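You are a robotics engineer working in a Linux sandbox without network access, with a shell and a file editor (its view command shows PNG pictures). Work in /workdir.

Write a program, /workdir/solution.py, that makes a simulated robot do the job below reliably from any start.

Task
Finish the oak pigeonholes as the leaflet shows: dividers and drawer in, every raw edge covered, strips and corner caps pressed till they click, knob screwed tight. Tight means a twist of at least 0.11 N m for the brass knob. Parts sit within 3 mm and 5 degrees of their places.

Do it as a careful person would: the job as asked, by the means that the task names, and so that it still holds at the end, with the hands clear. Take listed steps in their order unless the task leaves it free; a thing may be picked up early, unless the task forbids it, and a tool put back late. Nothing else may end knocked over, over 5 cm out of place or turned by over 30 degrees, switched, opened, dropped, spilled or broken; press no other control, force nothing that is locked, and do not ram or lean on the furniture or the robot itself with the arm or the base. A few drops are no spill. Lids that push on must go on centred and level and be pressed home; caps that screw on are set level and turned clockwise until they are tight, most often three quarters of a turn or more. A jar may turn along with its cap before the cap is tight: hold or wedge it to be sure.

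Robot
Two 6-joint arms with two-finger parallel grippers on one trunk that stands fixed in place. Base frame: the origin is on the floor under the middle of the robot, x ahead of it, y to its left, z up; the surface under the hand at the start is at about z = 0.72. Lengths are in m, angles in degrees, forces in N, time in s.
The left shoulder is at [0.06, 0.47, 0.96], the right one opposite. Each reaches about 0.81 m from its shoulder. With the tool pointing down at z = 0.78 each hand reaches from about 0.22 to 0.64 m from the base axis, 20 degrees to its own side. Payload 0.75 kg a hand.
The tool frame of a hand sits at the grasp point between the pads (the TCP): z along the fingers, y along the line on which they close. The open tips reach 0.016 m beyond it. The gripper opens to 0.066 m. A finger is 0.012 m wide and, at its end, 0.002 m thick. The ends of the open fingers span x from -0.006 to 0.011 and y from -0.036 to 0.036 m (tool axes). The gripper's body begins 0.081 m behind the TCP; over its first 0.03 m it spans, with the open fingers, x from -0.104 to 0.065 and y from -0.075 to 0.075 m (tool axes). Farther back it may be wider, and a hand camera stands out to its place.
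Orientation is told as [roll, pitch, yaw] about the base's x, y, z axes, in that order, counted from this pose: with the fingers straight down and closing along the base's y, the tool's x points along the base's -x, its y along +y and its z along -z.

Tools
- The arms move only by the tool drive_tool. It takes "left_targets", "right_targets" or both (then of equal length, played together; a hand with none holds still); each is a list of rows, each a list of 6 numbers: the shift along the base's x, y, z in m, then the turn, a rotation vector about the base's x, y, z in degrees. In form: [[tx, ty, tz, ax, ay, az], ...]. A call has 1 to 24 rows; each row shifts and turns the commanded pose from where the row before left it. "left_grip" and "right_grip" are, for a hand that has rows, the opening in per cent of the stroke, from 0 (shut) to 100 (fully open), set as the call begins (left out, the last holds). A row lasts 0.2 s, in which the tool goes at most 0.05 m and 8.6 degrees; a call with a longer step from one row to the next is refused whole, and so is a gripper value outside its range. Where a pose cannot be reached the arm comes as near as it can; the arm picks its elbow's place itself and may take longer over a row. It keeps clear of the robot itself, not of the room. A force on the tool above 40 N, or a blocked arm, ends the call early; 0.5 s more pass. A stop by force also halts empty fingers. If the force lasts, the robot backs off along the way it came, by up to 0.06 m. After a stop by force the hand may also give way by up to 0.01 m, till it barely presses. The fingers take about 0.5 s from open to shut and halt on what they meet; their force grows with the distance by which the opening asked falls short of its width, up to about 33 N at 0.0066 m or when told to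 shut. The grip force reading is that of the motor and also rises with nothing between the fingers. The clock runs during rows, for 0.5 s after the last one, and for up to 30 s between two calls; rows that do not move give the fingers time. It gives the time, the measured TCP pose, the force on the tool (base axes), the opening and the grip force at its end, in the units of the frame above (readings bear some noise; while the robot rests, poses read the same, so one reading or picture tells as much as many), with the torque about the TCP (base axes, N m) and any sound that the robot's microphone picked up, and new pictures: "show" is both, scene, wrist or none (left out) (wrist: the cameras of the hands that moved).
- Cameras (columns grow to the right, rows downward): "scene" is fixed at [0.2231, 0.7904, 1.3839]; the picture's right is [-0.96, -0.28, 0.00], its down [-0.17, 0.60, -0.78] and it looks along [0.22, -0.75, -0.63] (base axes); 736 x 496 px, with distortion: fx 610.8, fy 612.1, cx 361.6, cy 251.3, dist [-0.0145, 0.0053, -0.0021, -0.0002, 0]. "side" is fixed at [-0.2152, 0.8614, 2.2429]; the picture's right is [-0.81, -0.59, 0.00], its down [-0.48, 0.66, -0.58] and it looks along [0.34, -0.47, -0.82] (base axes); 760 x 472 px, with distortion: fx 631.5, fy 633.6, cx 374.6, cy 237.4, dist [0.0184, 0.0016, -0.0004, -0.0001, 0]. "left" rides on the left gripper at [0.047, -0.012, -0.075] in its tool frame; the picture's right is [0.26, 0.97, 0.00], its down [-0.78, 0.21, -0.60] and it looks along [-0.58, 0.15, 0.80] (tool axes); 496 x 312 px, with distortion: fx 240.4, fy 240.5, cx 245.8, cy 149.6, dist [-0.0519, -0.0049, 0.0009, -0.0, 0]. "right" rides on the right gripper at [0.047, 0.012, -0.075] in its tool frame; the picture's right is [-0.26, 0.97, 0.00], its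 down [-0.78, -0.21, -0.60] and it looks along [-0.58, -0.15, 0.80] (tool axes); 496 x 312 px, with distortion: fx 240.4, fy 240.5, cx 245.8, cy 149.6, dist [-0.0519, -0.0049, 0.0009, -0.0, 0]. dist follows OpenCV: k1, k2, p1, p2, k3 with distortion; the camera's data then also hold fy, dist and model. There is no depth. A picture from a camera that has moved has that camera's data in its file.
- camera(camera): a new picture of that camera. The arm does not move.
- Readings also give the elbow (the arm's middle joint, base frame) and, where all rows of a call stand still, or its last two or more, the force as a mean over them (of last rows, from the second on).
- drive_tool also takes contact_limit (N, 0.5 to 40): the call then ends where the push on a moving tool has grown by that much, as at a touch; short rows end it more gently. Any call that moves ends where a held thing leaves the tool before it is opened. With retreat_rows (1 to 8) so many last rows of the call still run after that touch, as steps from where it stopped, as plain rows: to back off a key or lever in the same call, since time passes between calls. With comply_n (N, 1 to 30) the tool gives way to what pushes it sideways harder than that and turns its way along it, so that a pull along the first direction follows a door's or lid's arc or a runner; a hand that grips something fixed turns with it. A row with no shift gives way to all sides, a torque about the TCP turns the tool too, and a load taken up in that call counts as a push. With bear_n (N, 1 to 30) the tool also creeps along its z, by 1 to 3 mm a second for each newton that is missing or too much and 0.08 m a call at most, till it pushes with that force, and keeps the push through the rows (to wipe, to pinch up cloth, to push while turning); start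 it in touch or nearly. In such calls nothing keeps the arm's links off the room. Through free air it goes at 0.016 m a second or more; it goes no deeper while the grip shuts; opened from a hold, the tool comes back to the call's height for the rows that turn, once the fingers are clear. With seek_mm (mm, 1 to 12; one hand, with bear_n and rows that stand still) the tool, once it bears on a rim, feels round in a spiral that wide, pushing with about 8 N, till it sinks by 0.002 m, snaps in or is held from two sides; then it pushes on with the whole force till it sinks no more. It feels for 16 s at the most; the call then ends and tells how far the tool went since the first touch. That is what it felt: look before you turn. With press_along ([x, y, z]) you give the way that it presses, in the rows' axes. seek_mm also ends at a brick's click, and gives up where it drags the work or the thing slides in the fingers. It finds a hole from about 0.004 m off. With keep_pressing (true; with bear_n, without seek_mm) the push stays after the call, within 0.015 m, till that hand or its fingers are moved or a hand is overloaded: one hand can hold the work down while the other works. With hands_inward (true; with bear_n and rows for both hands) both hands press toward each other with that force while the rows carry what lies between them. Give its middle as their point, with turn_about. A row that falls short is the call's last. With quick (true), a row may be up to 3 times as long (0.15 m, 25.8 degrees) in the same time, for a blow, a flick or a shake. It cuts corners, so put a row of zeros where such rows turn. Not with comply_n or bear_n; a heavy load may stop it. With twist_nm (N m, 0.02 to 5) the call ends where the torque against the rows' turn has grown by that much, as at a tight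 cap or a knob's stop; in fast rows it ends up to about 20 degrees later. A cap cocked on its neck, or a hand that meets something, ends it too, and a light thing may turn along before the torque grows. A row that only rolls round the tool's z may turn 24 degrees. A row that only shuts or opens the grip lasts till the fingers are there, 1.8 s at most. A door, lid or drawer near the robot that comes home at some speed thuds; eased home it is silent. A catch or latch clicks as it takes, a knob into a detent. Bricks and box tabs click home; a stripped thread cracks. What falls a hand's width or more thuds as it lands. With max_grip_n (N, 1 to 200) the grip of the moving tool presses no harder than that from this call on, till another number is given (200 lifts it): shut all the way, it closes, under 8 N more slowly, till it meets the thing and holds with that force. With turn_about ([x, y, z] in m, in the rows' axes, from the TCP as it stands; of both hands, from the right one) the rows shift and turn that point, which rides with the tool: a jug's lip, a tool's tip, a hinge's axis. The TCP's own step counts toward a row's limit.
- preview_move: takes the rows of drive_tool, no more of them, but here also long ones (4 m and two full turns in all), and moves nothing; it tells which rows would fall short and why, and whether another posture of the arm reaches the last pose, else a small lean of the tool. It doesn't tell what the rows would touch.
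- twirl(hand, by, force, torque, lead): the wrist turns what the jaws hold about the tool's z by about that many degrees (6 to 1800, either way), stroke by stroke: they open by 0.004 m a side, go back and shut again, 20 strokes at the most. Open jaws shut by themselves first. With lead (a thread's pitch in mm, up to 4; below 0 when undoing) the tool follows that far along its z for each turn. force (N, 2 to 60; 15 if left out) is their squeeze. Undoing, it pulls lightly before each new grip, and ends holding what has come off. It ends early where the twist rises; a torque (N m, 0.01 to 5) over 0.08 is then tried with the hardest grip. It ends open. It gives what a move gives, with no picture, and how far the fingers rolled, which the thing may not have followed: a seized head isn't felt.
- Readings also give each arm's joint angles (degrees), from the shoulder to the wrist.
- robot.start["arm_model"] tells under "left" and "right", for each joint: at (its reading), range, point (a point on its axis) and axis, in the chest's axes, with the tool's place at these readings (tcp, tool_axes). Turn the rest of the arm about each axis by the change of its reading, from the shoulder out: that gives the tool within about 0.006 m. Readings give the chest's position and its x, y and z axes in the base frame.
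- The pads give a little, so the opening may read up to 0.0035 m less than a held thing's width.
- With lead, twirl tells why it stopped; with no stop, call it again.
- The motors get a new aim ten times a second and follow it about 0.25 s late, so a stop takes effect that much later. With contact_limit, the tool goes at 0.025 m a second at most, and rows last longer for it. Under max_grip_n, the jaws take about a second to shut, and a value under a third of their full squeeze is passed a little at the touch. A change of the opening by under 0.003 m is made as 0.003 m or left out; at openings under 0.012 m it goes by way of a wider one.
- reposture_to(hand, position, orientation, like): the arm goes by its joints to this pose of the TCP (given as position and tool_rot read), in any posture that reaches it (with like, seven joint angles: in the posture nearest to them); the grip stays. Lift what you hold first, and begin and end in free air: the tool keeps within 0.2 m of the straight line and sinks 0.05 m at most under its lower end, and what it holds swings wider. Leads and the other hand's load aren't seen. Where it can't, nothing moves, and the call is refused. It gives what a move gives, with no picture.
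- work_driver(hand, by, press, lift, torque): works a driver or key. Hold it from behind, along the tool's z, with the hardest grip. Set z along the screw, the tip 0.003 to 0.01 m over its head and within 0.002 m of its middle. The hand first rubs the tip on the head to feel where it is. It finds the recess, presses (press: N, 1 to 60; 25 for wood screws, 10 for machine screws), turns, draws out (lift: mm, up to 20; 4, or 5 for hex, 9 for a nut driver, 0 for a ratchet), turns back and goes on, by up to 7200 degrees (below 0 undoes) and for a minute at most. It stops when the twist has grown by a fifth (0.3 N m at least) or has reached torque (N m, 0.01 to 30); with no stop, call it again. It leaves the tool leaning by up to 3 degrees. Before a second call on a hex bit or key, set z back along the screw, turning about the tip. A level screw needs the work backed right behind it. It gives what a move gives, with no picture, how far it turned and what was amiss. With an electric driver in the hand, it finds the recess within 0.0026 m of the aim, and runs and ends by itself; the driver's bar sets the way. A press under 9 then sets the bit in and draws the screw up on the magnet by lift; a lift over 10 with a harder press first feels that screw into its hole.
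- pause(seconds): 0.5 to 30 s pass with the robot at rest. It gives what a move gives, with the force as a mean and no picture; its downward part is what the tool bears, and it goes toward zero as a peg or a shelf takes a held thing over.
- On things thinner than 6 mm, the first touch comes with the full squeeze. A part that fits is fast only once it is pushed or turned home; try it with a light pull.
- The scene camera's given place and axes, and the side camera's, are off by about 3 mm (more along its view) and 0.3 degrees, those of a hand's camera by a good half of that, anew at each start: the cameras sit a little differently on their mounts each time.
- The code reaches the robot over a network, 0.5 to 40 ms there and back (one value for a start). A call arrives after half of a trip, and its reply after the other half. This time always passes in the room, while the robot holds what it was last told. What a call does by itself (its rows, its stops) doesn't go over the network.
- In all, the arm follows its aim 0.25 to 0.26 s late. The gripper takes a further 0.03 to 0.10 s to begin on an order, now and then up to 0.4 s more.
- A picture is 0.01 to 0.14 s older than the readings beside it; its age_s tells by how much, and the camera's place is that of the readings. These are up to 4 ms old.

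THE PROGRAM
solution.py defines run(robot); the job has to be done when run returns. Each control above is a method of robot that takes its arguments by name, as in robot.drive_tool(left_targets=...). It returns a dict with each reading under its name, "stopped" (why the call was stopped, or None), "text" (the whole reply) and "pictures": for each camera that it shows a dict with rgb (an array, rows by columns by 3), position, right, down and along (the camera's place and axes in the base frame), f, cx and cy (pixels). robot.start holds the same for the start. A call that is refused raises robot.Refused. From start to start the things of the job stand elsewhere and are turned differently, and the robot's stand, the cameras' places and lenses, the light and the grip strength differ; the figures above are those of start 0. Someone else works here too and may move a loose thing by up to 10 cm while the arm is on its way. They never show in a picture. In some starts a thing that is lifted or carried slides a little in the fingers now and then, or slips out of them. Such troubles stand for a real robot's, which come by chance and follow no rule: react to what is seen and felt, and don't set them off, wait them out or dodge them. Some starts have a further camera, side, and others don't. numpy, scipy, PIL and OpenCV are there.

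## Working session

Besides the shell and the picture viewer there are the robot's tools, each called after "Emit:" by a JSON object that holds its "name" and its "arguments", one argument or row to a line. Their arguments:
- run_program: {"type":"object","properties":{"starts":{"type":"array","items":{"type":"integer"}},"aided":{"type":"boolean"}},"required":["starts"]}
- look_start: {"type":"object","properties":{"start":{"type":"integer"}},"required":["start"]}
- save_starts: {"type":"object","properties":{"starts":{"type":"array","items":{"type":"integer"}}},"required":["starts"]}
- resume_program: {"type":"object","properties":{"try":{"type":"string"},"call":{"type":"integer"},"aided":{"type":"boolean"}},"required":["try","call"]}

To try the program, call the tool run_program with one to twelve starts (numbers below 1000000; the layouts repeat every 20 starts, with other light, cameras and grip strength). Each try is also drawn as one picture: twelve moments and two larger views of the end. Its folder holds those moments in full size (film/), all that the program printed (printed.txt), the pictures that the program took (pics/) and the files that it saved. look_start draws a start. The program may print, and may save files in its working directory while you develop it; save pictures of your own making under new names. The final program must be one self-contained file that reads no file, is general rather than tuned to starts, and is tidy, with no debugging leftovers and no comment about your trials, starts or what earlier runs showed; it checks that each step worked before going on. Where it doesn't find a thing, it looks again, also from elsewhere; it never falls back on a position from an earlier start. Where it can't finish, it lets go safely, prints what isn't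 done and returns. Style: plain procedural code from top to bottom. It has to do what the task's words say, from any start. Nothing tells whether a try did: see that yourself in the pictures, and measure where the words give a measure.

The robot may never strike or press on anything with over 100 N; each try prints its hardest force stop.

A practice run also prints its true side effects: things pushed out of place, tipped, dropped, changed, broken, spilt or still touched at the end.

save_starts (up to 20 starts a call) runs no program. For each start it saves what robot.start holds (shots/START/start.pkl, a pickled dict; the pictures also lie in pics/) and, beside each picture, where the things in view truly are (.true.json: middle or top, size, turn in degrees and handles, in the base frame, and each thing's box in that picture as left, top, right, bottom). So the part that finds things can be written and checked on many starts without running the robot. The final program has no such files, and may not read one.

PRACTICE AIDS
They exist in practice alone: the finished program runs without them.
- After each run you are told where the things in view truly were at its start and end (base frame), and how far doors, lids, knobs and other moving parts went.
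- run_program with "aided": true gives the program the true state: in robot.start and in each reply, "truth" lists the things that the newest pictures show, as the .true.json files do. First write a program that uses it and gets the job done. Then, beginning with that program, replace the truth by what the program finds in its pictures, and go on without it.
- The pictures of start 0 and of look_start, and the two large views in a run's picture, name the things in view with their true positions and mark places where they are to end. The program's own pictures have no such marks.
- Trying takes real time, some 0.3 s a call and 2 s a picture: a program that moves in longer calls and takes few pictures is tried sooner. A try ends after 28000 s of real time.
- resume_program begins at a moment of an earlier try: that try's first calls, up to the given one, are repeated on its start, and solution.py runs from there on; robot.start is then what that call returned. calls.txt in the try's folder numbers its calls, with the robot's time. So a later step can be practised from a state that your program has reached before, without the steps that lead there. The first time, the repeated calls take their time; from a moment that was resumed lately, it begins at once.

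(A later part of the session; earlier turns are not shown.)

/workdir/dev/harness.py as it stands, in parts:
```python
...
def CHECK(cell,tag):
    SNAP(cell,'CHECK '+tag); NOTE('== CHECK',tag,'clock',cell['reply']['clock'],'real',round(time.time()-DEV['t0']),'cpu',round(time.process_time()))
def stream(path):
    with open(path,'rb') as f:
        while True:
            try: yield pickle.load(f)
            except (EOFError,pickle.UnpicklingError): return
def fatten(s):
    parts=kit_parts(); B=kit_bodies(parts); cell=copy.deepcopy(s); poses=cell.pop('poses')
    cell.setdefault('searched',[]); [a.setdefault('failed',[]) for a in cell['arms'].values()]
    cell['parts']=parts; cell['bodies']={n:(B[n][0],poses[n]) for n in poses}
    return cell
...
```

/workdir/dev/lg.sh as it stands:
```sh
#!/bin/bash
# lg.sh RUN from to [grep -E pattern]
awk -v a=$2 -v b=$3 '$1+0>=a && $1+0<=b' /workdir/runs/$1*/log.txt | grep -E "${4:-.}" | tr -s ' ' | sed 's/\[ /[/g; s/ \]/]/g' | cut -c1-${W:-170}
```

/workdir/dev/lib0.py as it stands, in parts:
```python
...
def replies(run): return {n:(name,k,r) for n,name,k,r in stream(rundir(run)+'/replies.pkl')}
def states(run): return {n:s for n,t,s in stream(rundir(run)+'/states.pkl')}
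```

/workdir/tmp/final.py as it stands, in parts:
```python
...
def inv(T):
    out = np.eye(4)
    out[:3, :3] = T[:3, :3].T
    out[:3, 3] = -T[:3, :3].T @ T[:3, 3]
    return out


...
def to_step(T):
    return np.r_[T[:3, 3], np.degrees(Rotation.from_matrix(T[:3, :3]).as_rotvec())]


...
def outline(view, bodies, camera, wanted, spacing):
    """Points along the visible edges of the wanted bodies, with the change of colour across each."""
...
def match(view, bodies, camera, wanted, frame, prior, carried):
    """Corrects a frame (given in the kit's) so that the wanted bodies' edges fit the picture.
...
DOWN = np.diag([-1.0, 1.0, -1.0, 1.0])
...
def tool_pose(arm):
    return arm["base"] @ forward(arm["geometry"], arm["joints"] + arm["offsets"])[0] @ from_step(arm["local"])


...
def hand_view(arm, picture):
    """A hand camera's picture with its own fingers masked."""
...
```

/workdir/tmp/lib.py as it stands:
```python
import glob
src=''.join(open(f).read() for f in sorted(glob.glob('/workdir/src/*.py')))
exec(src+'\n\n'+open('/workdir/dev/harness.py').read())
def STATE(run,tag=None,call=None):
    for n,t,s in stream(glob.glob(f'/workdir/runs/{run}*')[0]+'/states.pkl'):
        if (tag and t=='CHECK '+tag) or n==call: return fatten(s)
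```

```bash
cd /workdir; W=220 dev/lg.sh 046_start103 58 76 'hand|guide|\*\*\*|TROUBLE'; python3 - <<'EOF'
exec(open('/workdir/tmp/lib.py').read())
for n,nm,k,r in stream('/workdir/runs/046_start103/replies.pkl'):
    if 58<=n<=73:
        rows=np.array(k['left_targets']); print(n,len(rows),rows.sum(0)*(1e3,1e3,1e3,1,1,1),np.array(r['left_position'])*1e3,r['left_joint angles'],r['left_force'],r.get('heard'))
EOF
```

```text
58 guide [0. 0.2 -5. 0. 0.] [-1.5 1.14 -8.69 -0. 0.16 0.04] [-5.3, 7.9, -1.8]
59 guide [-0.87 -0.57 -11.5 0. 0. -0.02] [-0.89 0.75 -14.82 0.2 0.25 -0.01] [-2.1, 5.0, 0.8]
60 hand left [0.26 -0.51 0.11 -0.06 -0.07 0.08] 423 461 
61 guide [0.07 0.98 -20.52 0. 0. -0.09] [-1.35 0.69 -15.98 -0.45 -0.32 -0.13] [-6.6, 6.0, 3.6]
62 guide [0. 0.5 -11.44] [-0.83 0.16 -7.06 -0.45 -0.22 -0.16] [-1.3, 0.7, -3.7]
63 hand left [-0.51 0.18 0.36 -0.05 -0.02 0.02] 415 444 
64 guide [0.94 2.7 -21.44 0. 0. 0.11] [-1.4 1.29 -16.67 -0.82 -0.51 0.04] [1.9, -2.6, -2.4]
65 guide [0. 0.5 -11.81] [0.81 -0.76 0.55 -0.84 -0.7 -0.11] [-2.0, 2.9, -4.1]
66 hand left [0.06 -0.17 -0.28 0.01 -0.02 -0.01] 414 450 
67 guide [1. -0.2 -21.81 0. 0. 0.19] [-2.86 -2.78 -15.48 -0.62 -0.53 -0.46] [1.4, -1.4, 4.1]
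68 guide [0. 0.5 -11.] [0.62 1.05 -7.02 -0.13 -0.24 -0.38] [-0.3, -0.3, -4.3]
69 hand left [-0.08 0.05 0.25 -0.04 -0.04 0.06] 402 436 
70 guide [1.8 0.96 -20.58 0. 0. 0.65] [-2.85 -1.21 -14.94 -0.34 -0.64 0.45] [-6.4, 7.6, 1.6]
71 guide [0. 0.5 -11.] [-1.81 -0.4 -7.62 -0.35 -0.15 -0.18] [-8.1, 8.7, -2.4]
72 hand left [-0.15 -0.14 -0.12 0.02 -0.02 -0.02] 360 385 
72 TROUBLE the left arm can't reach [0. 49. 136.]
76 hand left [0.24 0.53 -0.31 0.07 0.06 -0.17] 856 955 
58 18 [ -3.21 -29.83 -10.27  20.55   0.56   0.51] [451.9  35.7 884.3] [51.7, 47.2, 0.0, 50.8, -11.5, 74.7, 52.7] [-5.3, 7.9, -1.8] None
59 3 [ -0.91   0.3  -10.08   0.22   0.45  -0.05] [452.5  35.4 878.2] [51.7, 47.8, 0.0, 50.8, -11.5, 74.3, 52.7] [-2.1, 5.0, 0.8] None
60 1 [0. 0. 0. 0. 0. 0.] [452.5  35.3 878.1] [51.7, 47.8, 0.0, 50.8, -11.5, 74.3, 52.7] [-3.3, 4.8, -0.4] None
61 3 [ 4.25  4.76 -6.29  0.61  0.54 -0.19] [452.5  34.9 877.5] [51.6, 48.0, 0.0, 50.4, -11.3, 74.5, 52.3] [-6.6, 6.0, 3.6] None
62 5 [ 3.26 -4.   34.95 -2.05 -1.78  0.14] [453.   34.3 886.4] [51.6, 48.1, 0.0, 48.6, -11.2, 76.3, 51.9] [-1.3, 0.7, -3.7] None
63 1 [0. 0. 0. 0. 0. 0.] [453.1  34.3 886.7] [51.6, 48.1, 0.0, 48.6, -11.2, 76.3, 51.9] [-0.5, 0.8, -3.9] None
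64 4 [ -2.76   4.82 -17.72   0.66   0.62   0.56] [451.9  35.8 876.8] [51.6, 47.4, 0.0, 51.8, -11.2, 73.4, 52.7] [1.9, -2.6, -2.4] None
65 5 [-1.52 -7.88 17.45 -0.54 -0.68 -1.09] [454.2  33.6 894. ] [51.6, 47.5, 0.0, 48.4, -11.2, 76.5, 52.0] [-2.0, 2.9, -4.1] None
66 1 [0. 0. 0. 0. 0. 0.] [454.3  33.5 894.2] [51.6, 47.5, 0.0, 48.4, -11.2, 76.5, 52.0] [-2.5, 3.8, -3.1] None
67 4 [ -3.84   2.88 -35.79   2.11   1.97   0.9 ] [450.8  31.8 878. ] [52.0, 48.5, 0.0, 49.5, -11.3, 75.0, 52.5] [1.4, -1.4, 4.1] None
68 6 [ 8.39  1.1  36.66 -1.93 -1.76 -0.05] [454.2  35.7 886.5] [51.5, 48.5, 0.0, 47.8, -11.2, 77.2, 51.7] [-0.3, -0.3, -4.3] None
69 1 [0. 0. 0. 0. 0. 0.] [454.3  35.7 886.9] [51.5, 48.5, 0.0, 47.7, -11.2, 77.2, 51.7] [0.2, -0.3, -4.3] None
70 10 [ -2.56   2.14 -32.03   1.08  10.24   1.1 ] [452.7  33.4 878. ] [49.5, 55.3, 0.0, 35.7, -4.2, 87.1, 49.3] [-6.4, 7.6, 1.6] None
71 5 [ 2.16 -0.85 12.82 -0.24 -0.28 -0.62] [453.6  34.1 885.3] [49.2, 55.6, 0.0, 33.6, -3.8, 89.1, 48.3] [-8.1, 8.7, -2.4] None
72 1 [0. 0. 0. 0. 0. 0.] [453.7  34.1 885.3] [49.2, 55.6, 0.0, 33.5, -3.8, 89.1, 48.3] [-7.6, 8.2, -2.0] None
73 1 [0. 0. 0. 0. 0. 0.] [454.3  33.6 885. ] [49.2, 55.6, 0.0, 33.7, -3.9, 88.8, 48.3] [3.5, -3.9, 0.8] None
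```

```bash
cd /workdir; W=150 dev/lg.sh 046_start102 0 450 'level|entered|PLAN|TROUBLE|grip|CHECK|see (left divider|drawer)|BAD|\*\*\*' | grep -v "level \(right\|middle\|left up\)" | head -70; echo; W=150 dev/lg.sh 046_start105 0 450 'PLAN (BACK|drawer)|TROUBLE|grip drawer|CHECK (found|disp)|search drawer \[-[56]'
```

```text
10 == CHECK start clock 21.2 real 35 cpu 8
12 see drawer [0.12 -0.21 0.03 -0. -0. 0.01] 42 100
14 == CHECK found drawer clock 28.2 real 54 cpu 12
16 see drawer [-0.1 -0.16 0.07 -0.01 -0.01 -0.07] 33 93
18 see drawer [-0.12 -0.13 0.03 -0.01 -0.02 -0.24] 68 97
23 grip drawer 51.7 of 54 [-2.26 1.35 -2.16 0.05 0.23 -0.08]
33 == CHECK displaced clock 60.1 real 96 cpu 15
33 PLAN left upright left 0.62 [0. 0. -33.95] [0.34 0. -0.94] ('left', True)
35 see drawer [0. 0. 0. 0. 0. 0.] 0 0
37 see drawer [0. 0. 0. 0. 0. 0.] 0 0
41 grip left upright 15.6 of 16 [-0.26 0.56 -0.55 -0.02 -0.12 -0.03]
54 entered left upright 13.27
98 == CHECK left upright clock 152.1 real 310 cpu 26
98 PLAN right upright left 3.51 [0. 0. -36.] [0. 0. -1.] ('left', False)
100 see drawer [0. 0. 0. 0. 0. 0.] 0 0
102 see drawer [0. 0. 0. 0. 0. 0.] 0 0
105 grip right upright 15.6 of 16 [-0.46 -0.3 0.05 -0. 0.46 0.18]
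114 == CHECK staged right upright clock 179.9 real 345 cpu 30
114 PLAN right upright right 0.45 [-0. 0. -34.45] [-0.26 0. -0.97] ('right', True)
117 see drawer [-0.73 0. -0.01 -0. -0. 0.28] 3 19
120 == CHECK found drawer clock 196.1 real 360 cpu 34
120 == CHECK staged right upright clock 196.1 real 360 cpu 34
120 PLAN BACK left 1.38 13 68.0 [0. 0. -1.]
122 see drawer [-1.81 -0.74 -0.05 -0. -0.01 0.29] 45 59
124 see drawer [0.45 -0.09 -0.26 -0.01 -0.07 -0.04] 84 99
128 grip drawer 53.6 of 54 [-0.22 0.87 0.32 0.4 0.01 -0.05]
137 PLAN right upright right 0.45 [-0. 0. -34.45] [-0.26 0. -0.97] ('right', True)
140 see drawer [0.4 1.73 0.05 0.01 0.02 -0.21] 14 16
142 see drawer [0.24 -0.18 -0.01 -0. 0.01 0.63] 15 15
147 grip right upright 15.6 of 16 [0.77 -0.05 -0.44 0.02 -0.01 0.1]
160 entered right upright 13.56
169 == CHECK right upright clock 275.2 real 479 cpu 41
169 PLAN middle divider left 0.61 [0. 0. -33.95] [0.34 0. -0.94] ('left', True)
172 see drawer [0. 0. 0. 0. 0. 0.] 0 0
174 see drawer [0. 0. 0. 0. 0. 0.] 0 0
177 grip middle divider 11.0 of 12 [0.39 -0.76 -0.68 -0.01 -0.16 0.14]
190 entered middle divider 14.69
199 == CHECK middle divider clock 324.4 real 562 cpu 44
199 PLAN right divider left 3.42 [0. 0. -36.] [0. 0. -1.] ('left', False)
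201 see drawer [0. 0. 0. 0. 0. 0.] 0 0
203 see drawer [0. 0. 0. 0. 0. 0.] 0 0
208 grip right divider 11.0 of 12 [-0.31 0.98 -1.84 0.07 -0.39 -0.18]
217 == CHECK staged right divider clock 355.1 real 602 cpu 47
217 PLAN right divider right 0.34 [-0. 0. -34.96] [-0.17 0. -0.98] ('right', True)
220 see drawer [0.16 0.4 0.01 0. 0. -0.19] 12 13
222 see drawer [-0.08 -0.92 -0.04 -0.01 -0. 0.89] 12 13
226 grip right divider 11.0 of 12 [1.21 -0.3 -0.34 0.09 -0.27 -0.09]
239 entered right divider 11.38
249 == CHECK right divider clock 408.4 real 699 cpu 53
249 PLAN left divider left 4.41 [-10.04 0. -22.] [0. 0. -1.] ('left', True)
252 hand left [-0.9 -0.18 -0.1 0.01 -0.03 0.] 47 122 BAD
254 hand left [-0.84 -0.29 -0.19 0.01 -0.02 0.01] 54 147 BAD
255 *** drive_tool ['stopped in row 7 (left hand): the force on the tool passed its limit at 42 N (the readings are from after the stop); the commande
255 TROUBLE the left hand was stopped: stopped in row 7 (left hand): the force on the tool passed its limit at 42 N (the readings are from after the s
258 == CHECK found left divider clock 426.8 real 723 cpu 57
258 PLAN left divider left 0.58 [-5.02 0. -34.96] [0.17 0. -0.98] ('left', True)
260 hand left [0. 0. 0. 0. 0. 0.] 0 0 BAD
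262 hand left [0. 0. 0. 0. 0. 0.] 0 0 BAD
264 hand left [0. 0. 0. 0. 0. 0.] 0 0 BAD
267 grip left divider 11.0 of 12 [0.14 -0.68 0.17 -0.1 -0.08 0.1]
278 level left divider 0.1
287 level left divider 0.83
296 level left divider 1.06
305 level left divider 0.95
314 level left divider 2.72
323 level left divider 3.05
332 level left divider 3.67
337 entered left divider 5.06
346 level left divider 5.07
350 entered left divider 5.81

14 == CHECK found drawer clock 27.1 real 42 cpu 11
22 grip drawer 51.7 of 54 [-1.38 0.27 -2.15 0.31 -0.29 -0.29]
32 == CHECK displaced clock 59.1 real 83 cpu 15
98 search drawer [-58.74 204.61 92.02 0. 0.04 -0.78] 33 38
98 search drawer [-58.84 204.78 92.02 0.08 0.14 179.7] 73 81
98 search drawer [-66.96 205.02 92. -0. -0. -0.27] 2 30
98 search drawer [-58.97 204.79 92.03 0.03 0.14 179.7] 73 81
98 == CHECK found drawer clock 167.8 real 277 cpu 30
98 PLAN BACK left 1.26 28 68.0 [0. 0. -1.]
106 grip drawer 51.7 of 54 [0.27 -0.87 0.28 0.08 0.16 0.07]
258 PLAN drawer left 0.41 [0. 0. -26.45] [0.26 0. -0.97] ('left', True)
266 grip drawer 52.0 of 54 [0.14 -0.45 -0.28 0.08 -0.16 0.3]
```

```bash
cd /workdir; python3 - <<'EOF'
import re,glob,collections
for run in ('041','043','045','046'):
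    res=collections.defaultdict(list)
    for f in sorted(glob.glob(f'/workdir/runs/{run}_*/log.txt')):
        last={}
        for l in open(f):
            m=re.match(r'(\d+) entered (.*) (\S+)$',l)
            if m: last[m[2]]=int(m[1])
            m=re.match(r'(\d+) == CHECK (\w+ (?:upright|divider)|drawer) clock',l)
            if m and m[2] in last: res[m[2]].append(int(m[1])-last[m[2]])
    print(run); [print('  ',k,v) for k,v in res.items()]
EOF
W=150 dev/lg.sh 046_start102 50 98 'guide|held'; W=200 dev/lg.sh 046_start102 249 280 | grep -v search; grep -E "^(25[1-9]|26[0-9])" runs/046_start102/calls.txt | cut -c1-150 | head -5
```

```text
041
   left upright [14, 10, 10, 24, 15, 12, 13, 15, 12, 12, 13, 9]
   right upright [16, 12, 9, 9, 9, 9, 10, 10, 9, 10, 9, 10]
   middle divider [9, 9, 8, 9, 9, 11, 9, 9, 9, 9, 9, 14]
   right divider [9, 8, 10, 9, 9, 9, 9, 9, 9, 9, 10, 9]
   left divider [10, 9, 9, 12, 9, 20, 9, 10, 9, 13, 9, 9]
   drawer [12, 11, 12, 11, 12, 12, 12, 14, 23, 12]
043
   left upright [12, 9, 10, 12, 20, 22, 9, 14, 38, 21, 12, 12]
   right upright [9, 12, 12, 14, 9, 20, 10, 12, 10, 9, 10, 16]
   middle divider [10, 9, 9, 9, 9, 9, 9, 9, 13, 10, 10, 9]
   right divider [9, 9, 10, 10, 10, 9, 9, 9, 11, 10, 10, 9]
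   left divider [10, 9, 8, 9, 10, 10, 9, 15, 9, 9, 9, 10]
   drawer [12, 12, 11, 13, 11, 12, 11, 12, 11, 12, 13, 11]
045
   left upright [23, 17, 18, 13, 15, 12, 12, 21, 9, 10]
   right upright [13, 27, 9, 16, 24, 9, 9, 9, 9, 9]
   middle divider [11, 9, 9, 9, 9, 9, 9, 9, 9, 21]
   right divider [21, 12, 9, 9, 10, 10, 10, 10, 10, 9]
   left divider [9, 9, 10, 9, 9, 20, 9, 10, 16, 9]
   drawer [13, 12, 11, 14, 13, 23, 29, 13, 12, 12]
046
   left upright [12, 44, 22, 9, 20, 12, 13, 18, 9, 13, 14]
   right upright [10, 9, 9, 9, 9, 9, 9, 9, 10, 9, 12]
   middle divider [9, 9, 9, 9, 9, 9, 9, 9, 9, 10, 9]
   right divider [10, 10, 9, 9, 9, 9, 11, 10, 11, 11, 9]
   left divider [10, 10, 9, 9, 9, 10, 10, 9, 20, 9, 9]
   drawer [12, 12, 12, 13, 12, 12, 13, 12, 13, 11, 12]
50 guide [1.2 -3. -4. 0. 1.] [-1.46 26.54 -7.71 -19.7 0.07 -0.08] [-2.8, 2.8, -0.7]
51 guide [0.8 0.8 -4. 0. 1.] [-1.7 28.25 -7.39 -20.09 0.08 0.19] [5.2, -9.0, -3.4]
52 guide [0. 0.2 -5. 0. 0.] [-1.53 1.5 -6.59 -0.16 0.22 0.16] [-3.8, 6.0, -1.8]
53 guide [-0.93 -0.63 -11.5 0. 0. -0.08] [-1.16 0.58 -13.39 -0.17 0.12 -0.15] [-0.4, 0.9, 0.8]
54 held [-0.64 0.04 0.64 0.56 -0.51 -0.6] 170 245 | far [-0.79 0.13 0.8 0.47 -0.56 -0.55] 168 244 
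55 guide [-0.17 0.78 -19.27 0. 0. -0.14] [-1.6 1.02 -15.6 -0.2 -0.32 0.17] [-0.4, -1.1, 4.7]
56 guide [0. 0.5 -11.07] [-1.23 1.12 -10.85 -0.3 0.01 -0.16] [1.9, -4.4, -4.2]
57 held [-0.61 0.04 0.62 0.43 -0.63 -0.73] 174 242 | far [-0.76 0.12 0.78 0.36 -0.68 -0.67] 175 243 
58 guide [0.27 2.23 -21.07 0. 0. 0.] [-1.45 0.72 -19.09 -0.41 -0.04 -0.08] [-1.8, 1.1, 0.3]
59 guide [-0.16 2.2 -25.02 0. 0. 0.04] [-1.13 0.6 -22.98 -0.31 0.05 0.06] [-1.9, 2.8, 1.6]
60 guide [-0.68 1. -28.89 0. 0. -0.01] [-0.18 0.34 -26.54 -0.13 -0.16 0.02] [-5.6, 5.6, -1.1]
61 guide [-0.31 0.43 -51.28 0. 0. -0.02] [-0.79 0.26 -48.39 -0.13 -0.28 0.01] [1.2, -0.6, 0.7]
62 guide [-0.35 0.18 -72.93 0. 0. -0.01] [-0.71 0.21 -68.46 -0.23 -0.39 0.07] [1.9, -1.5, 0.6]
63 guide [-0.24 0.15 -84.5 0. 0. -0.04] [-0.68 0.16 -81.22 -0.03 -0.31 0.13] [1.5, 0.0, 2.2]
64 guide [-0.23 0.02 -84.5 0. 0. -0.08] [-0.85 0.14 -82.34 -0.31 -0.19 0.13] [1.5, -0.3, 1.4]
65 guide [0. 0.5 -78.02] [-0.98 -0.26 -74.13 -0.04 -0.29 -0.17] [1.3, -3.1, -4.9]
66 held [-0.71 -0.05 0.69 0.58 -0.71 -0.45] 193 245 | far [-0.89 0.06 0.88 0.47 -0.77 -0.39] 193 247 
67 guide [0.45 1.67 -84.5 0. 0. 0.2] [-0.62 0.82 -79.99 -0.22 -0.46 -0.1] [-0.6, 2.4, 2.4]
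68 guide [0. 0.5 -75.21] [-0.32 -0.17 -70.4 -0.32 -0.34 -0.13] [4.0, -5.5, -4.0]
69 held [-0.73 -0.07 0.71 0.57 -0.64 -0.44] 192 246 | far [-0.91 0.03 0.89 0.46 -0.7 -0.38] 193 248 
70 guide [1. 2.62 -84.5 0. 0. 0.13] [-0.4 0.65 -77.23 -0.71 -0.77 -0.31] [3.4, -3.7, 2.3]
71 guide [0. 0.5 -71.91] [-0.47 0.38 -69.09 -0.13 -0.18 0.02] [0.4, 0.2, -5.2]
72 held [-0.72 -0.09 0.71 0.51 -0.44 -0.23] 193 248 | far [-0.9 0.02 0.9 0.39 -0.49 -0.16] 191 246 
73 guide [-0.05 -0.9 -81.91 0. 0. 0.07] [-0.34 0.69 -80.06 -0.21 -0.3 -0.11] [2.8, -1.2, 2.5]
74 guide [0.02 -0.64 -84.5 0. 0. 0.09] [-0.27 0.42 -82.15 -0.3 -0.4 -0.04] [0.8, -0.8, 0.5]
75 guide [0. 0.5 -77.48] [-0.58 0.84 -75.17 -0.4 -0.38 -0.18] [4.1, -6.8, -6.5]
76 held [-0.08 -0.07 0.36 0.5 -0.81 -0.09] 179 246 | far [-0.91 0.04 0.88 0.41 -0.62 -0.13] 191 246 
77 guide [0.26 1.3 -84.5 0. 0. 0.18] [-0.93 0.42 -79.54 -0.49 -0.54 -0.14] [-1.8, 2.1, 0.7]
78 guide [0. 0.5 -74.62] [-0.43 0.52 -71.43 -0.2 -0.03 0.07] [1.0, -1.4, -5.1]
79 held [-0.73 -0.09 0.7 0.6 -0.58 0.02] 193 250 | far [-0.92 0.02 0.89 0.47 -0.64 0.09] 192 248 
80 guide [0.83 2.29 -84.5 0. 0. 0.02] [-0.54 0.43 -79.14 -0.65 -0.53 -0.28] [3.0, -3.4, 1.6]
81 guide [0. 0.5 -74.24] [-0.26 -0.01 -71.19 0.11 -0.13 -0.3] [0.6, -1.5, -5.5]
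82 held [-0.74 -0.08 0.72 0.55 -0.58 -0.03] 191 248 | far [-0.93 0.03 0.91 0.41 -0.64 0.04] 190 246 
83 guide [-0.03 -1.08 -84.24 0. 0. 0.12] [-0.28 -0.32 -81.78 -0.15 -0.15 0.05] [-0.9, 4.6, 1.3]
84 guide [-0.04 -0.27 -84.5 0. 0. 0.04] [-0.4 -0.16 -81.99 -0.34 -0.25 -0.02] [8.2, -8.5, -3.7]
85 guide [0. 0.5 -77.57] [-0.36 0.23 -76.08 -0.06 -0.04 -0.21] [2.4, -1.0, -5.1]
86 held [-0.77 -0.08 0.73 0.62 -0.69 -0.] 195 250 | far [-0.97 0.03 0.93 0.5 -0.76 0.08] 198 251 
87 guide [0.37 1.29 -84.5 0. 0. 0.14] [-0.26 0.69 -80.13 -0.4 -0.55 -0.29] [2.3, -0.5, 1.9]
88 guide [0. 0.5 -75.2] [-0.06 -0.14 -72.83 -0.02 -0.04 -0.24] [2.3, -1.3, -4.1]
89 held [-0.76 -0.09 0.73 0.65 -0.66 0.] 197 251 | far [-0.96 0.03 0.93 0.51 -0.73 0.08] 196 251 
90 guide [0.92 2.47 -84.5 0. 0. 0.14] [-0.65 0.64 -78.58 -0.34 -0.39 -0.29] [3.8, -2.3, 1.2]
91 guide [0. 0.5 -73.93] [-0.22 -0.45 -70.66 -0.06 -0.18 -0.18] [2.6, -1.8, -5.8]
92 held [-0.75 -0.09 0.73 0.73 -0.65 0.09] 193 249 | far [-0.95 0.03 0.93 0.59 -0.72 0.16] 193 248 
93 guide [0.13 -0.7 -83.93 0. 0. 0.13] [0.16 -0.15 -82.59 -0.01 0.11 -0.13] [-0.2, 3.1, 1.8]
94 guide [0.07 -0.27 -84.5 0. 0. 0.13] [-0.36 0.16 -84.07 -0.01 0. -0.13] [0.5, -0.6, 0.2]
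95 guide [0. 0. -84.] [-0.29 0.25 -84.66 -0.01 -0.1 -0.23] [3.5, -2.9, 2.6]
96 guide [0. 0. -84.] [-0.38 0.25 -84.96 -0.01 -0.1 -0.23] [5.6, -7.4, 1.8]
249 move right [-1.64 0.61 -0.12 -0.09 -0.03 0.56]
249 == CHECK right divider clock 408.4 real 699 cpu 53
249 PLAN left divider left 4.41 [-10.04 0. -22.] [0. 0. -1.] ('left', True)
250 move right [0.51 -0.13 1.01 0.07 -0.27 0.02]
251 move left [-3.34 -2.45 -0.73 0.32 0.39 0.04]
252 hand left [-0.9 -0.18 -0.1 0.01 -0.03 0.] 47 122 BAD
253 move left [2.69 -0.05 3.39 -0.03 -0.28 0.]
254 hand left [-0.84 -0.29 -0.19 0.01 -0.02 0.01] 54 147 BAD
255 *** drive_tool ['stopped in row 7 (left hand): the force on the tool passed its limit at 42 N (the readings are from after the stop); the commanded pose is now the measured one']
255 TROUBLE the left hand was stopped: stopped in row 7 (left hand): the force on the tool passed its limit at 42 N (the readings are from after the stop); the commanded pose is now the measured one
256 move left [-0.54 0.64 -3.87 0.35 0.37 -0.12]
257 move left [1.14 2.36 0.1 0.06 -0.18 0.29]
258 hand left [0.62 0.53 0.05 0.02 -0.07 0.16] 182 191 
258 == CHECK found left divider clock 426.8 real 723 cpu 57
258 PLAN left divider left 0.58 [-5.02 0. -34.96] [0.17 0. -0.98] ('left', True)
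259 move left [-0.74 0.67 -1.94 -0.31 -0.15 -0.29]
260 hand left [0. 0. 0. 0. 0. 0.] 0 0 BAD
261 move left [0.32 -0.64 -0.6 0.11 -0.19 0.18]
262 hand left [0. 0. 0. 0. 0. 0.] 0 0 BAD
263 move left [0.61 0.41 1.59 -0. 0.12 0.02]
264 hand left [0. 0. 0. 0. 0. 0.] 0 0 BAD
265 move left [0.72 0.01 1.09 0. 0.12 0.12]
266 move left [-0.06 -0.27 0.58 0. 0.02 0.12]
267 grip left divider 11.0 of 12 [0.14 -0.68 0.17 -0.1 -0.08 0.1]
268 move left [-0.32 -1.1 -2.57 0.1 0.4 -0.16]
269 move left [-1.7 -0.96 -3.36 -0.07 0.16 -0.05]
270 hand left [0.2 0.9 0.88 0.13 -0.05 0.07] 480 500 
270 held [-0.42 -0.42 0.16 -0.28 0.39 -0.01] 47 150 | far [0.35 -0.48 9.29 0.9 1.9 -0.25] 109 138 SLID
271 move left [0.07 0.6 -0.09 0.08 0.19 0.14]
272 hand left [-0.32 -0.21 -0.07 -0.03 0.09 0.] 447 453 
272 held [-0.23 -0.21 0.44 0.52 -0.14 -0.04] 103 134 | far [-2.23 0.08 2.96 0.52 -1.89 0.03] 118 132 
273 move left [0.14 0.61 1.18 0.07 -0.04 -0.06]
274 guide [-2.5 -3. -4. 1. 1.] [-4.51 -26.06 -4.23 20.04 -4.67 0.85] [1.0, -0.5, 0.9]
275 guide [1.2 -3. -4. 1. 1.] [-8.17 -26.3 -4.32 19.83 -4.59 0.67] [4.0, -5.9, -2.1]
276 guide [1.2 -3. -4. 0. 1.] [-1.37 -25.92 -4.19 20.13 -0.15 0.1] [-4.9, 5.2, 1.7]
277 guide [0.8 0.8 -4. 0. 1.] [-2.3 -29.27 -4.37 20.11 -0.4 0.35] [5.2, -4.1, -0.8]
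278 guide [0. 0.2 -5. 0. 0.] [1.41 -0.11 -0.49 -0.07 -0.53 0.09] [-7.6, 5.4, 3.5]
278 level left divider 0.1
279 guide [0. 0. 15.] [-0.07 0.67 15.19 -0.34 0.19 -0.14] [0.1, -0.8, -4.0]
280 move left [1.74 -1.95 0.12 0.02 -0.02 -0.06]
251 417.0 s drive_tool
252 417.8 s drive_tool
253 419.1 s drive_tool
254 419.8 s drive_tool
255 422.2 s drive_tool
```

```bash
cd /workdir; cat > tmp/d6.py <<'EOF'
exec(open('/workdir/tmp/lib.py').read())
import sys
def overlay(run,call,hand='left'):
    d=glob.glob(f'/workdir/runs/{run}*')[0]
    cell=[fatten(s) for n,t,s in stream(d+'/states.pkl') if n==call][0]
    r=[r for n,nm,k,r in stream(d+'/replies.pkl') if n==call][0]
    arm=cell['arms'][hand]; view=hand_view(arm,r['pictures'][hand]); cam=tool_pose(arm)@arm['mount']
    print(call,'tool',to_step(tool_pose(arm)@inv(DOWN)),'cam',cam[:3,3],'drawer',to_step(cell['bodies']['drawer'][1]),'div',to_step(cell['bodies']['left divider'][1]),cell['loose'])
    e=outline(view,cell['bodies'],cam,list(cell['bodies']),4.0)
    img=np.clip(view['rgb']*1.3,0,255).astype(np.uint8); img=cv2.resize(img,None,fx=1.5,fy=1.5,interpolation=cv2.INTER_CUBIC)
    for p in e['pixel']: cv2.circle(img,tuple(np.round(p*1.5).astype(int)),1,(0,255,0),-1)
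    return img
ims=[overlay('046_start102',c) for c in (252,254,260,264)]
cv2.imwrite('tmp/z.png',np.vstack([np.hstack(ims[:2]),np.hstack(ims[2:])])[...,::-1])
EOF
OMP_NUM_THREADS=1 python3 tmp/d6.py; W=200 dev/lg.sh 046_start102 120 142; W=200 dev/lg.sh 046_start102 258 258
```

```text
252 tool [-14.68 287.45 129.96   0.32   0.29   0.04] cam [-62.44 275.66 207.07] drawer [ -9.29 226.03  92.02   0.01   0.03   1.12] div [ -5. 290.  72.   0.   0.   0.] {'drawer'}
254 tool [ -9.05 290.05 104.99  -0.03  -0.28   0.  ] cam [-57.58 278.76 181.69] drawer [ -9.29 226.03  92.02   0.01   0.03   1.12] div [ -5. 290.  72.   0.   0.   0.] {'drawer'}
260 tool [-13.9  292.28 134.13  -0.47 -10.15  -0.4 ] cam [-74.95 281.92 201.47] drawer [ -9.29 226.03  92.02   0.01   0.03   1.12] div [ -8.65 291.49  83.97  -0.12   0.01  -0.15] {'left divider', 'drawer'}
264 tool [-12.56 292.06  66.66  -0.13  -9.77  -0.12] cam [-73.11 281.01 134.34] drawer [ -9.29 226.03  92.02   0.01   0.03   1.12] div [ -8.65 291.49  83.97  -0.12   0.01  -0.15] {'left divider', 'drawer'}
120 hand left [-0.31 -0.71 0.06 -0.08 0.05 -0.01] 422 481 
120 search drawer [-9.3 224.56 92. -0. -0. 0.12] 2 86
120 search drawer [-19.37 249.26 92.02 0.06 -0.01 0.27] 83 90
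120 search drawer [-19.36 249.13 92.01 0.01 0.01 -179.89] 55 61
120 search drawer [65.32 97.44 92. -0. 0. 89.38] 12 15
120 search drawer [65.46 97.6 91.99 -0.01 0. -90.55] 11 35
120 search drawer [-28.44 308.29 92.05 0.01 0. 0.21] 42 95
120 search drawer [-28.36 308.3 92.05 0. 0. -179.71] 37 90
120 search drawer [76.08 97.59 92.01 -0. 0. 89.36] 9 15
120 search drawer [73.55 96.69 92. -0.02 0. -91.17] 12 37
120 search drawer [91. 267.94 92.02 0. -0.01 -0.2] 11 58
120 search drawer [91.06 267.87 92.02 -0.01 -0.01 179.64] 10 55
120 == CHECK found drawer clock 196.1 real 360 cpu 34
120 == CHECK staged right upright clock 196.1 real 360 cpu 34
120 PLAN BACK left 1.38 13 68.0 [0. 0. -1.]
121 move left [-0.38 1.45 -0.96 -0.13 -0.41 -0.24]
122 hand left [-0.11 -2.27 -0.24 -0.29 0.11 -0.44] 285 386 
122 see drawer [-1.81 -0.74 -0.05 -0. -0.01 0.29] 45 59
122 see right upright [0. 0. 0. 0. 0. 0.] 0 0
123 move left [-1.22 1.06 -2.08 0.53 0.8 0.47]
124 hand left [-0.36 -0.06 0.25 -0.15 0.06 -0.1] 230 321 
124 see drawer [0.45 -0.09 -0.26 -0.01 -0.07 -0.04] 84 99
124 see right upright [0. 0. 0. 0. 0. 0.] 0 0
125 move left [1.43 -1.98 1.02 -0.27 -0.09 -0.05]
126 hand left [0.14 0.27 0.45 -0.12 0.02 0.02] 156 241 
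127 move left [-0.03 0.45 -0.2 0.19 0.11 -0.05]
128 grip drawer 53.6 of 54 [-0.22 0.87 0.32 0.4 0.01 -0.05]
129 move left [-0.3 0.23 -1.15 0.01 0.03 -0.1]
130 move left [-0.37 -2.55 2.57 -0.21 -0.28 -0.17]
131 hand left [1.23 0.75 -0.97 0.03 -0.24 0.19] 243 253 
131 held [-0.2 -0.13 0.32 0.21 -0.36 -0.19] 126 150 | far [-0.22 -0.12 0.41 0.11 -0.49 -0.23] 123 149 
132 move left [1.62 0.42 -0.66 0.19 -0.07 -0.]
133 hand left [-0.65 -1.03 0.83 -0.21 -0.02 -0.21] 298 380 
133 held [-0.18 -0.12 0.22 0.35 -0.3 -0.11] 109 110 | far [-0.2 -0.14 0.32 0.34 -0.46 -0.15] 107 108 
134 move left [1.3 0.83 0.86 0.09 0.19 0.26]
137 move left [-0.42 -0.92 -0.34 -0.08 0.13 -0.08]
137 PLAN right upright right 0.45 [-0. 0. -34.45] [-0.26 0. -0.97] ('right', True)
138 move left [-0. 2.63 0.05 0.15 0.02 -0.12]
139 move right [0.21 0.8 1.31 0.1 0.03 -0.2]
140 hand right [-0.23 0.01 -0.24 0.09 -0.01 0.04] 508 577 
140 see right upright [0.02 0.1 -0. 0.02 -0. 0.02] 167 176
140 see drawer [0.4 1.73 0.05 0.01 0.02 -0.21] 14 16
141 move right [-0.36 0.51 1.06 -0.03 -0.14 0.04]
142 hand right [0.08 -0.13 -0.03 -0.01 -0.02 -0.03] 397 471 
142 see right upright [0. -0.21 -0.07 0. 0.01 -0.03] 187 206
142 see drawer [0.24 -0.18 -0.01 -0. 0.01 0.63] 15 15
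258 hand left [0.62 0.53 0.05 0.02 -0.07 0.16] 182 191 
258 search left divider [-4.41 289.27 72.01 0.02 -0.01 0.07] 65 65
258 search left divider [-8.65 291.49 83.97 -0.12 0.01 -0.15] 73 80
258 search left divider [-8.67 291.47 83.98 0.01 0.21 179.8] 68 79
258 search left divider [124.48 202.18 84.01 -0. -0.01 76.77] 8 28
258 search left divider [124.13 201.21 84.02 0.01 0. -103.37] 9 31
258 search left divider [125.81 209.15 84.01 -0. 0. 76.58] 6 29
258 search left divider [125.77 209.11 84.01 -0. -0. -103.4] 6 32
258 search left divider [-25.14 384.26 84.01 -0.01 -0. -0.42] 15 77
258 search left divider [-25.09 384.32 84. -0. 0. -179.96] 13 70
258 search left divider [-24.59 299.85 83.99 0. 0. 0.12] 27 89
258 search left divider [-24.29 299.91 84. -0. -0. -179.95] 25 82
258 == CHECK found left divider clock 426.8 real 723 cpu 57
258 PLAN left divider left 0.58 [-5.02 0. -34.96] [0.17 0. -0.98] ('left', True)
```

View /workdir/tmp/z.png

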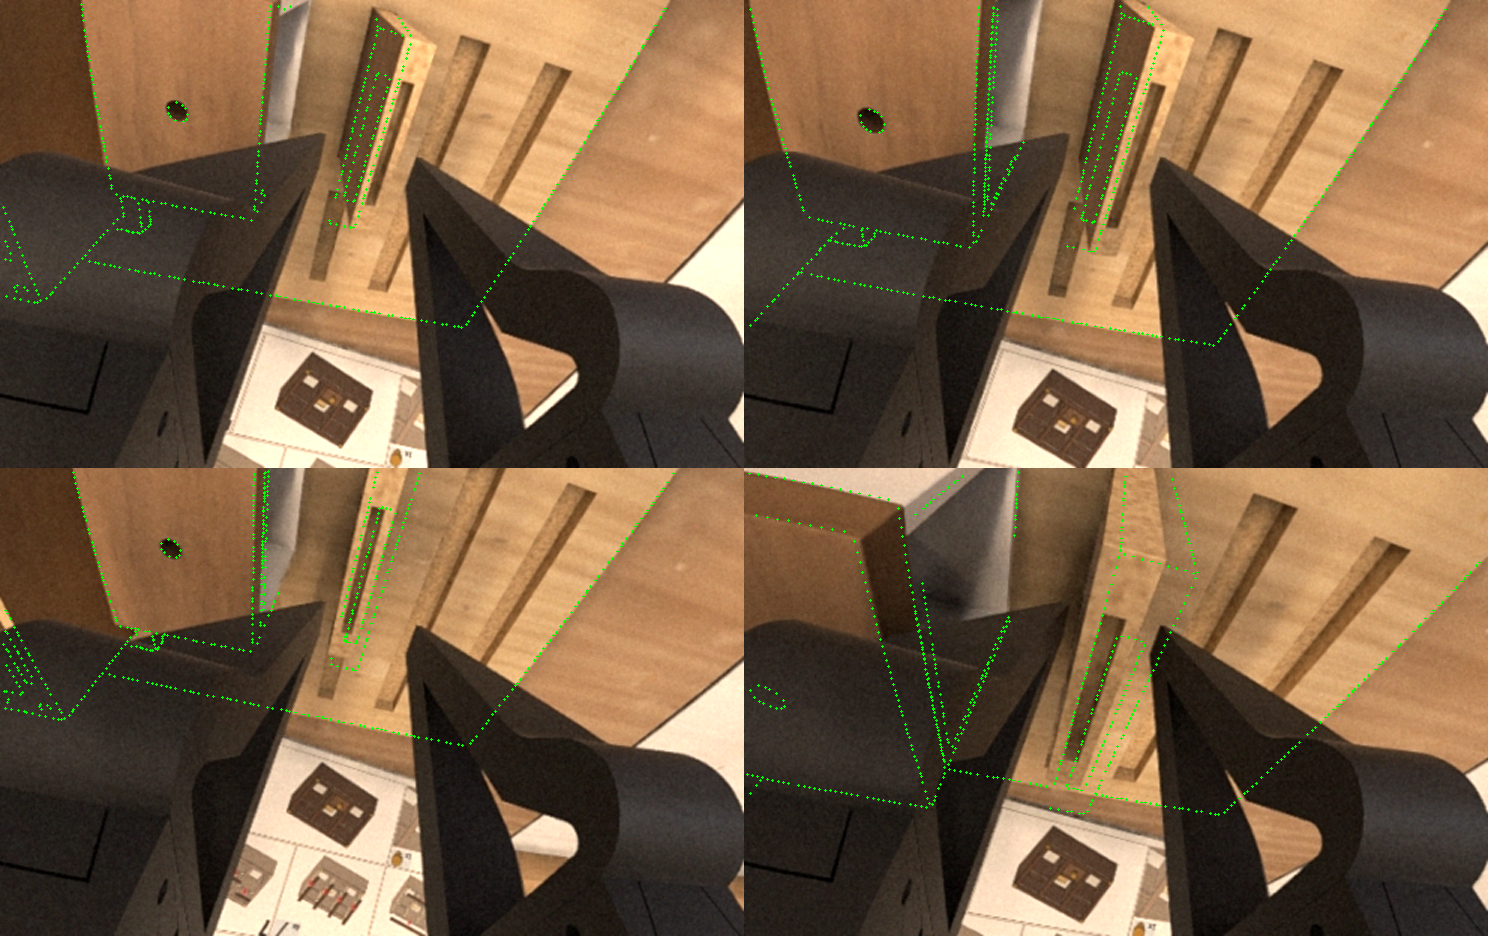

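```bash
cd /workdir; for r in 041 043 045 046; do echo "$r BAD: $(cat runs/${r}_*/log.txt | grep -c BAD) of $(cat runs/${r}_*/log.txt | grep -c ' hand ')"; done; grep -B3 -A1 BAD runs/04[35]_*/log.txt | grep -E "BAD|PLAN" | tr -s ' ' | cut -c1-130 | head -40; grep -h SLID runs/04[13]_*/log.txt | tr -s ' ' | cut -c1-140 | head -30
```

```text
041 BAD: 45 of 2028
043 BAD: 49 of 2057
045 BAD: 13 of 693
046 BAD: 19 of 720
runs/043_start102/log.txt:246 hand right [ 0.15 -0.43 -0.62 0.02 0.01 0.02] 29 29 BAD
runs/043_start102/log.txt:649 hand left [-0.21 -0.46 0.53 -0.01 -0.05 -0.03] 25 33 BAD
runs/043_start102/log.txt:721 hand right [ 0.4 0.7 1.02 0.29 -0.18 -0.04] 201 471 BAD
runs/043_start102/log.txt:721 hand right [ 0.4 0.7 1.02 0.29 -0.18 -0.04] 201 472 BAD
runs/043_start102/log.txt:733 hand right [ 0.54 0.66 0.82 0.32 -0.19 -0.02] 203 491 BAD
runs/043_start102/log.txt:733 hand right [ 0.54 0.66 0.82 0.32 -0.19 -0.02] 203 491 BAD
runs/043_start103/log.txt:641 hand left [-0.04 -0. -0.01 0. 0. -0.01] 16 16 BAD
runs/043_start104/log.txt:228 hand right [ 0.14 0.17 0.05 -0.02 -0. 0.02] 26 26 BAD
runs/043_start104/log.txt:580 hand left [ 0.18 0.03 0.14 -0. 0.04 0.01] 3 3 BAD
runs/043_start104/log.txt:582 hand left [0. 0. 0. 0. 0. 0.] 0 0 BAD
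runs/043_start104/log.txt:592 hand left [-0.13 0.04 0.38 -0.06 -0.12 0.1 ] 21 50 BAD
runs/043_start104/log.txt:594 hand left [0. 0. 0. 0. 0. 0.] 0 0 BAD
runs/043_start104/log.txt:601 hand left [-1.08 -0.03 0.67 -0.01 -0.19 0.06] 12 13 BAD
runs/043_start104/log.txt:603 hand left [ 0.01 -0.24 -0.01 0.05 -0.01 -0. ] 6 21 BAD
runs/043_start104/log.txt:605 hand left [-0.82 -0.46 0.44 0.05 -0.12 0.03] 22 25 BAD
runs/043_start104/log.txt:607 hand left [0. 0. 0. 0. 0. 0.] 0 0 BAD
runs/043_start104/log.txt-609 PLAN left wall strip left 0.1 [ 0. 0. -6.4] [ 0. 0. -1.] ('left', True)
runs/043_start104/log.txt:611 hand left [-0.15 0.1 -0.01 -0. -0.02 -0. ] 3 3 BAD
runs/043_start104/log.txt:613 hand left [0. 0. 0. 0. 0. 0.] 0 0 BAD
runs/043_start104/log.txt:615 hand left [0. 0. 0. 0. 0. 0.] 0 0 BAD
runs/043_start104/log.txt:820 hand left [-0.11 -0.5 0.55 -0.02 -0.02 -0.03] 23 29 BAD
runs/043_start105/log.txt:251 hand right [ 0.18 -0.2 -0.35 0.01 0.01 0.02] 25 25 BAD
runs/043_start105/log.txt:659 hand left [-0.29 0.01 -0.07 0.01 -0.02 -0.03] 18 21 BAD
runs/043_start106/log.txt:675 hand left [-0.22 -0.59 0.62 -0.01 -0.04 -0.04] 24 30 BAD
runs/043_start106/log.txt:748 hand right [ 0.5 0.68 -0.2 0.33 0.07 0.12] 196 454 BAD
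runs/043_start106/log.txt:748 hand right [ 0.5 0.68 -0.2 0.33 0.07 0.12] 196 454 BAD
runs/043_start106/log.txt:774 hand right [ 0.97 0.75 0.44 0.15 -0.21 0.13] 190 437 BAD
runs/043_start106/log.txt:774 hand right [ 0.97 0.75 0.44 0.15 -0.21 0.13] 190 437 BAD
runs/043_start106/log.txt:798 hand right [ 1.3 0.41 -0.78 -0.01 -0.07 -0.06] 182 444 BAD
runs/043_start106/log.txt:798 hand right [ 1.3 0.41 -0.78 -0.01 -0.07 -0.06] 182 444 BAD
runs/043_start107/log.txt:275 hand right [ 0.27 -0.22 -0.32 0.01 0.01 0.02] 27 27 BAD
runs/043_start107/log.txt:680 hand left [-0.44 -0.58 0.57 -0.02 -0.06 -0.06] 25 29 BAD
runs/043_start108/log.txt:285 hand right [ 0.16 0.1 0.09 -0.01 0. 0.01] 28 28 BAD
runs/043_start108/log.txt:687 hand left [-0.16 -0.15 0.13 0. -0.02 -0.02] 20 23 BAD
runs/043_start109/log.txt:683 hand left [-0.3 -0.7 0.58 -0.04 -0.06 -0.05] 27 34 BAD
runs/043_start110/log.txt:679 hand left [-0.04 -0. -0.01 0. 0. -0.01] 19 19 BAD
runs/043_start110/log.txt:752 hand right [ 0.17 0.28 1.12 0.21 -0.15 0.01] 197 484 BAD
runs/043_start110/log.txt:752 hand right [ 0.17 0.28 1.12 0.21 -0.15 0.01] 197 484 BAD
runs/043_start110/log.txt:772 hand right [ 0.63 0.11 0.75 0.07 -0.17 -0.09] 220 505 BAD
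runs/043_start110/log.txt:772 hand right [ 0.63 0.11 0.75 0.07 -0.17 -0.09] 220 505 BAD
210 held [-0.16 -0.63 0.31 -1.48 0.42 1.25] 43 110 | far [ 0.63 -0.05 7.99 -0.24 9.06 0.17] 70 94 SLID
555 held [-0.28 0.05 -0.22 -0.08 -0.16 -0.43] 14 14 | far [-0.2 0.05 -1.45 -0.16 0.42 -0.48] 33 35 SLID
700 held [ 0.83 -0.06 0.04 0.67 -1.22 0.48] 27 155 | far [ 2.83 1.52 5.13 -5.12 1.46 3.44] 97 155 SLID
573 held [-0.28 0.07 -0.14 0.05 -0.19 -0.08] 25 51 | far [ 1.08 -1.04 1.8 -0.19 -1.9 -0.94] 48 53 SLID
679 held [ 0.13 0.13 -0.09 0.04 -0.14 0.01] 16 32 | far [ 0.62 0.01 -2.04 0.03 0.05 -0.03] 30 33 SLID
679 held [ 0.06 -0.12 0.17 0.06 -0.08 -0.54] 26 56 | far [ 2.28 -0.64 3.68 0.44 -2.47 -0.81] 54 56 SLID
729 held [ 0.32 0.04 -0.03 0.22 -0.01 -0.02] 18 33 | far [ 0.76 -0.04 -1.71 0.32 -0.01 -0.09] 32 34 SLID
438 held [ 0.07 -0.09 0.09 -0.09 0.04 0.12] 24 27 | far [ 0.1 0.17 1.14 -0.1 -0.5 0.35] 41 42 SLID
57 held [ 0.12 -0.09 0.11 -1.06 -0.63 0.08] 68 238 | far [-0.1 -0.03 6.69 0.33 -0.12 0.02] 221 267 SLID
303 held [ 0.25 0.25 0.03 -0.66 0.12 0.17] 8 26 | far [ 0.38 0.26 0.7 -0.42 4.98 0.25] 22 29 SLID
163 held [-0.09 0.05 0.33 -0.53 0.1 -0.3 ] 83 134 | far [ 0.08 -0.16 0.05 -0.14 3.07 0.02] 107 135 SLID
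93 held [-0. -0.55 -0.07 0.6 1.2 0.63] 68 259 | far [ 1.06 -0.07 0.03 0.12 12.72 -0.38] 197 240 SLID
318 held [-0.03 -0.05 0.01 0. -0.01 -0.04] 1 14 | far [ 1.84 -0.07 2.33 -0.04 0.92 -0.01] 14 21 SLID
335 held [-0.02 0.02 -0.02 -0.28 0. -0.13] 21 57 | far [ 3.77 -0.17 4.83 -0.53 0.89 -0.83] 61 64 SLID
101 held [-0.44 -0.1 0.2 -0.53 -0.23 0.52] 26 131 | far [ 4.59 -0.12 13.52 0.31 0.22 0.01] 90 115 SLID
697 held [ 0.08 0.01 -0.25 0.22 0.11 -0.02] 15 31 | far [ 0.53 -0.15 -1.78 0.19 0.42 -0.03] 32 33 SLID
219 held [-0.13 0.13 0.17 0.89 1.94 1.2 ] 68 130 | far [0.22 0.31 0.12 0.37 7.81 0.14] 100 114 SLID
652 held [-0. 0.07 0.02 0.29 -0.02 0.62] 15 23 | far [-0.75 -0.14 0.48 0.75 -1.77 -0.08] 30 33 SLID
96 held [ 0.03 0.45 1.31 1.11 -0.48 -1.6 ] 106 235 | far [ 2.2 -0.11 6.86 0.05 5.44 -0.08] 197 242 SLID
174 held [-0.16 -0.14 0.47 -0.55 -0.04 0.44] 66 148 | far [-0.56 0.03 5.13 0.4 -0.41 0.05] 131 146 SLID
538 held [ 0.04 -0.44 0.03 0.11 -0.03 -0.25] 28 62 | far [ 0.82 -0.67 1.43 0.23 -2.07 -0.54] 56 62 SLID
619 held [0.26 0.46 0.13 0.25 0.07 0.84] 26 61 | far [ 0.65 0.77 2.58 -0.54 -1.33 0.83] 50 63 SLID
89 held [-0.54 0.12 -0.26 0.04 4.51 -0.76] 157 241 | far [ 0.56 -0.04 0.18 0.06 6.45 -0.24] 180 240 SLID
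113 held [-0.11 -0.28 -0.09 0.54 0.97 0.5 ] 53 232 | far [ 0.73 -0.06 -0.01 0.05 11.78 0.02] 160 219 SLID
716 held [ 0.57 0.02 -0. 0.11 0.11 -0.01] 16 32 | far [ 1.06 0.01 -1.74 0.21 0.54 -0.03] 30 33 SLID
40 held [ 0.19 -0.48 0.49 -0.85 1.03 -0.49] 90 216 | far [ 0.97 0.02 4.53 0.19 -1.91 -0.16] 195 248 SLID
62 held [ 0.37 -0.09 0.33 -1.18 -0.91 0.25] 71 241 | far [0.34 0.22 6.51 0.03 0.25 0.01] 214 267 SLID
453 held [0.13 0.21 0.09 0.25 0.09 0.66] 18 20 | far [ 0.26 0.31 1.32 -0.05 -0.47 0.67] 54 65 SLID
137 held [ 0.16 0.22 0.17 1.48 0.61 -0.76] 35 156 | far [ 1.19 -0.07 23.7 0.31 -1.61 0.44] 113 124 SLID
532 held [ 0.07 -0.15 0.07 -0.41 0.07 -0.4 ] 20 57 | far [ 2.63 -0.88 4.18 0.21 -0.87 -0.65] 52 60 SLID
```

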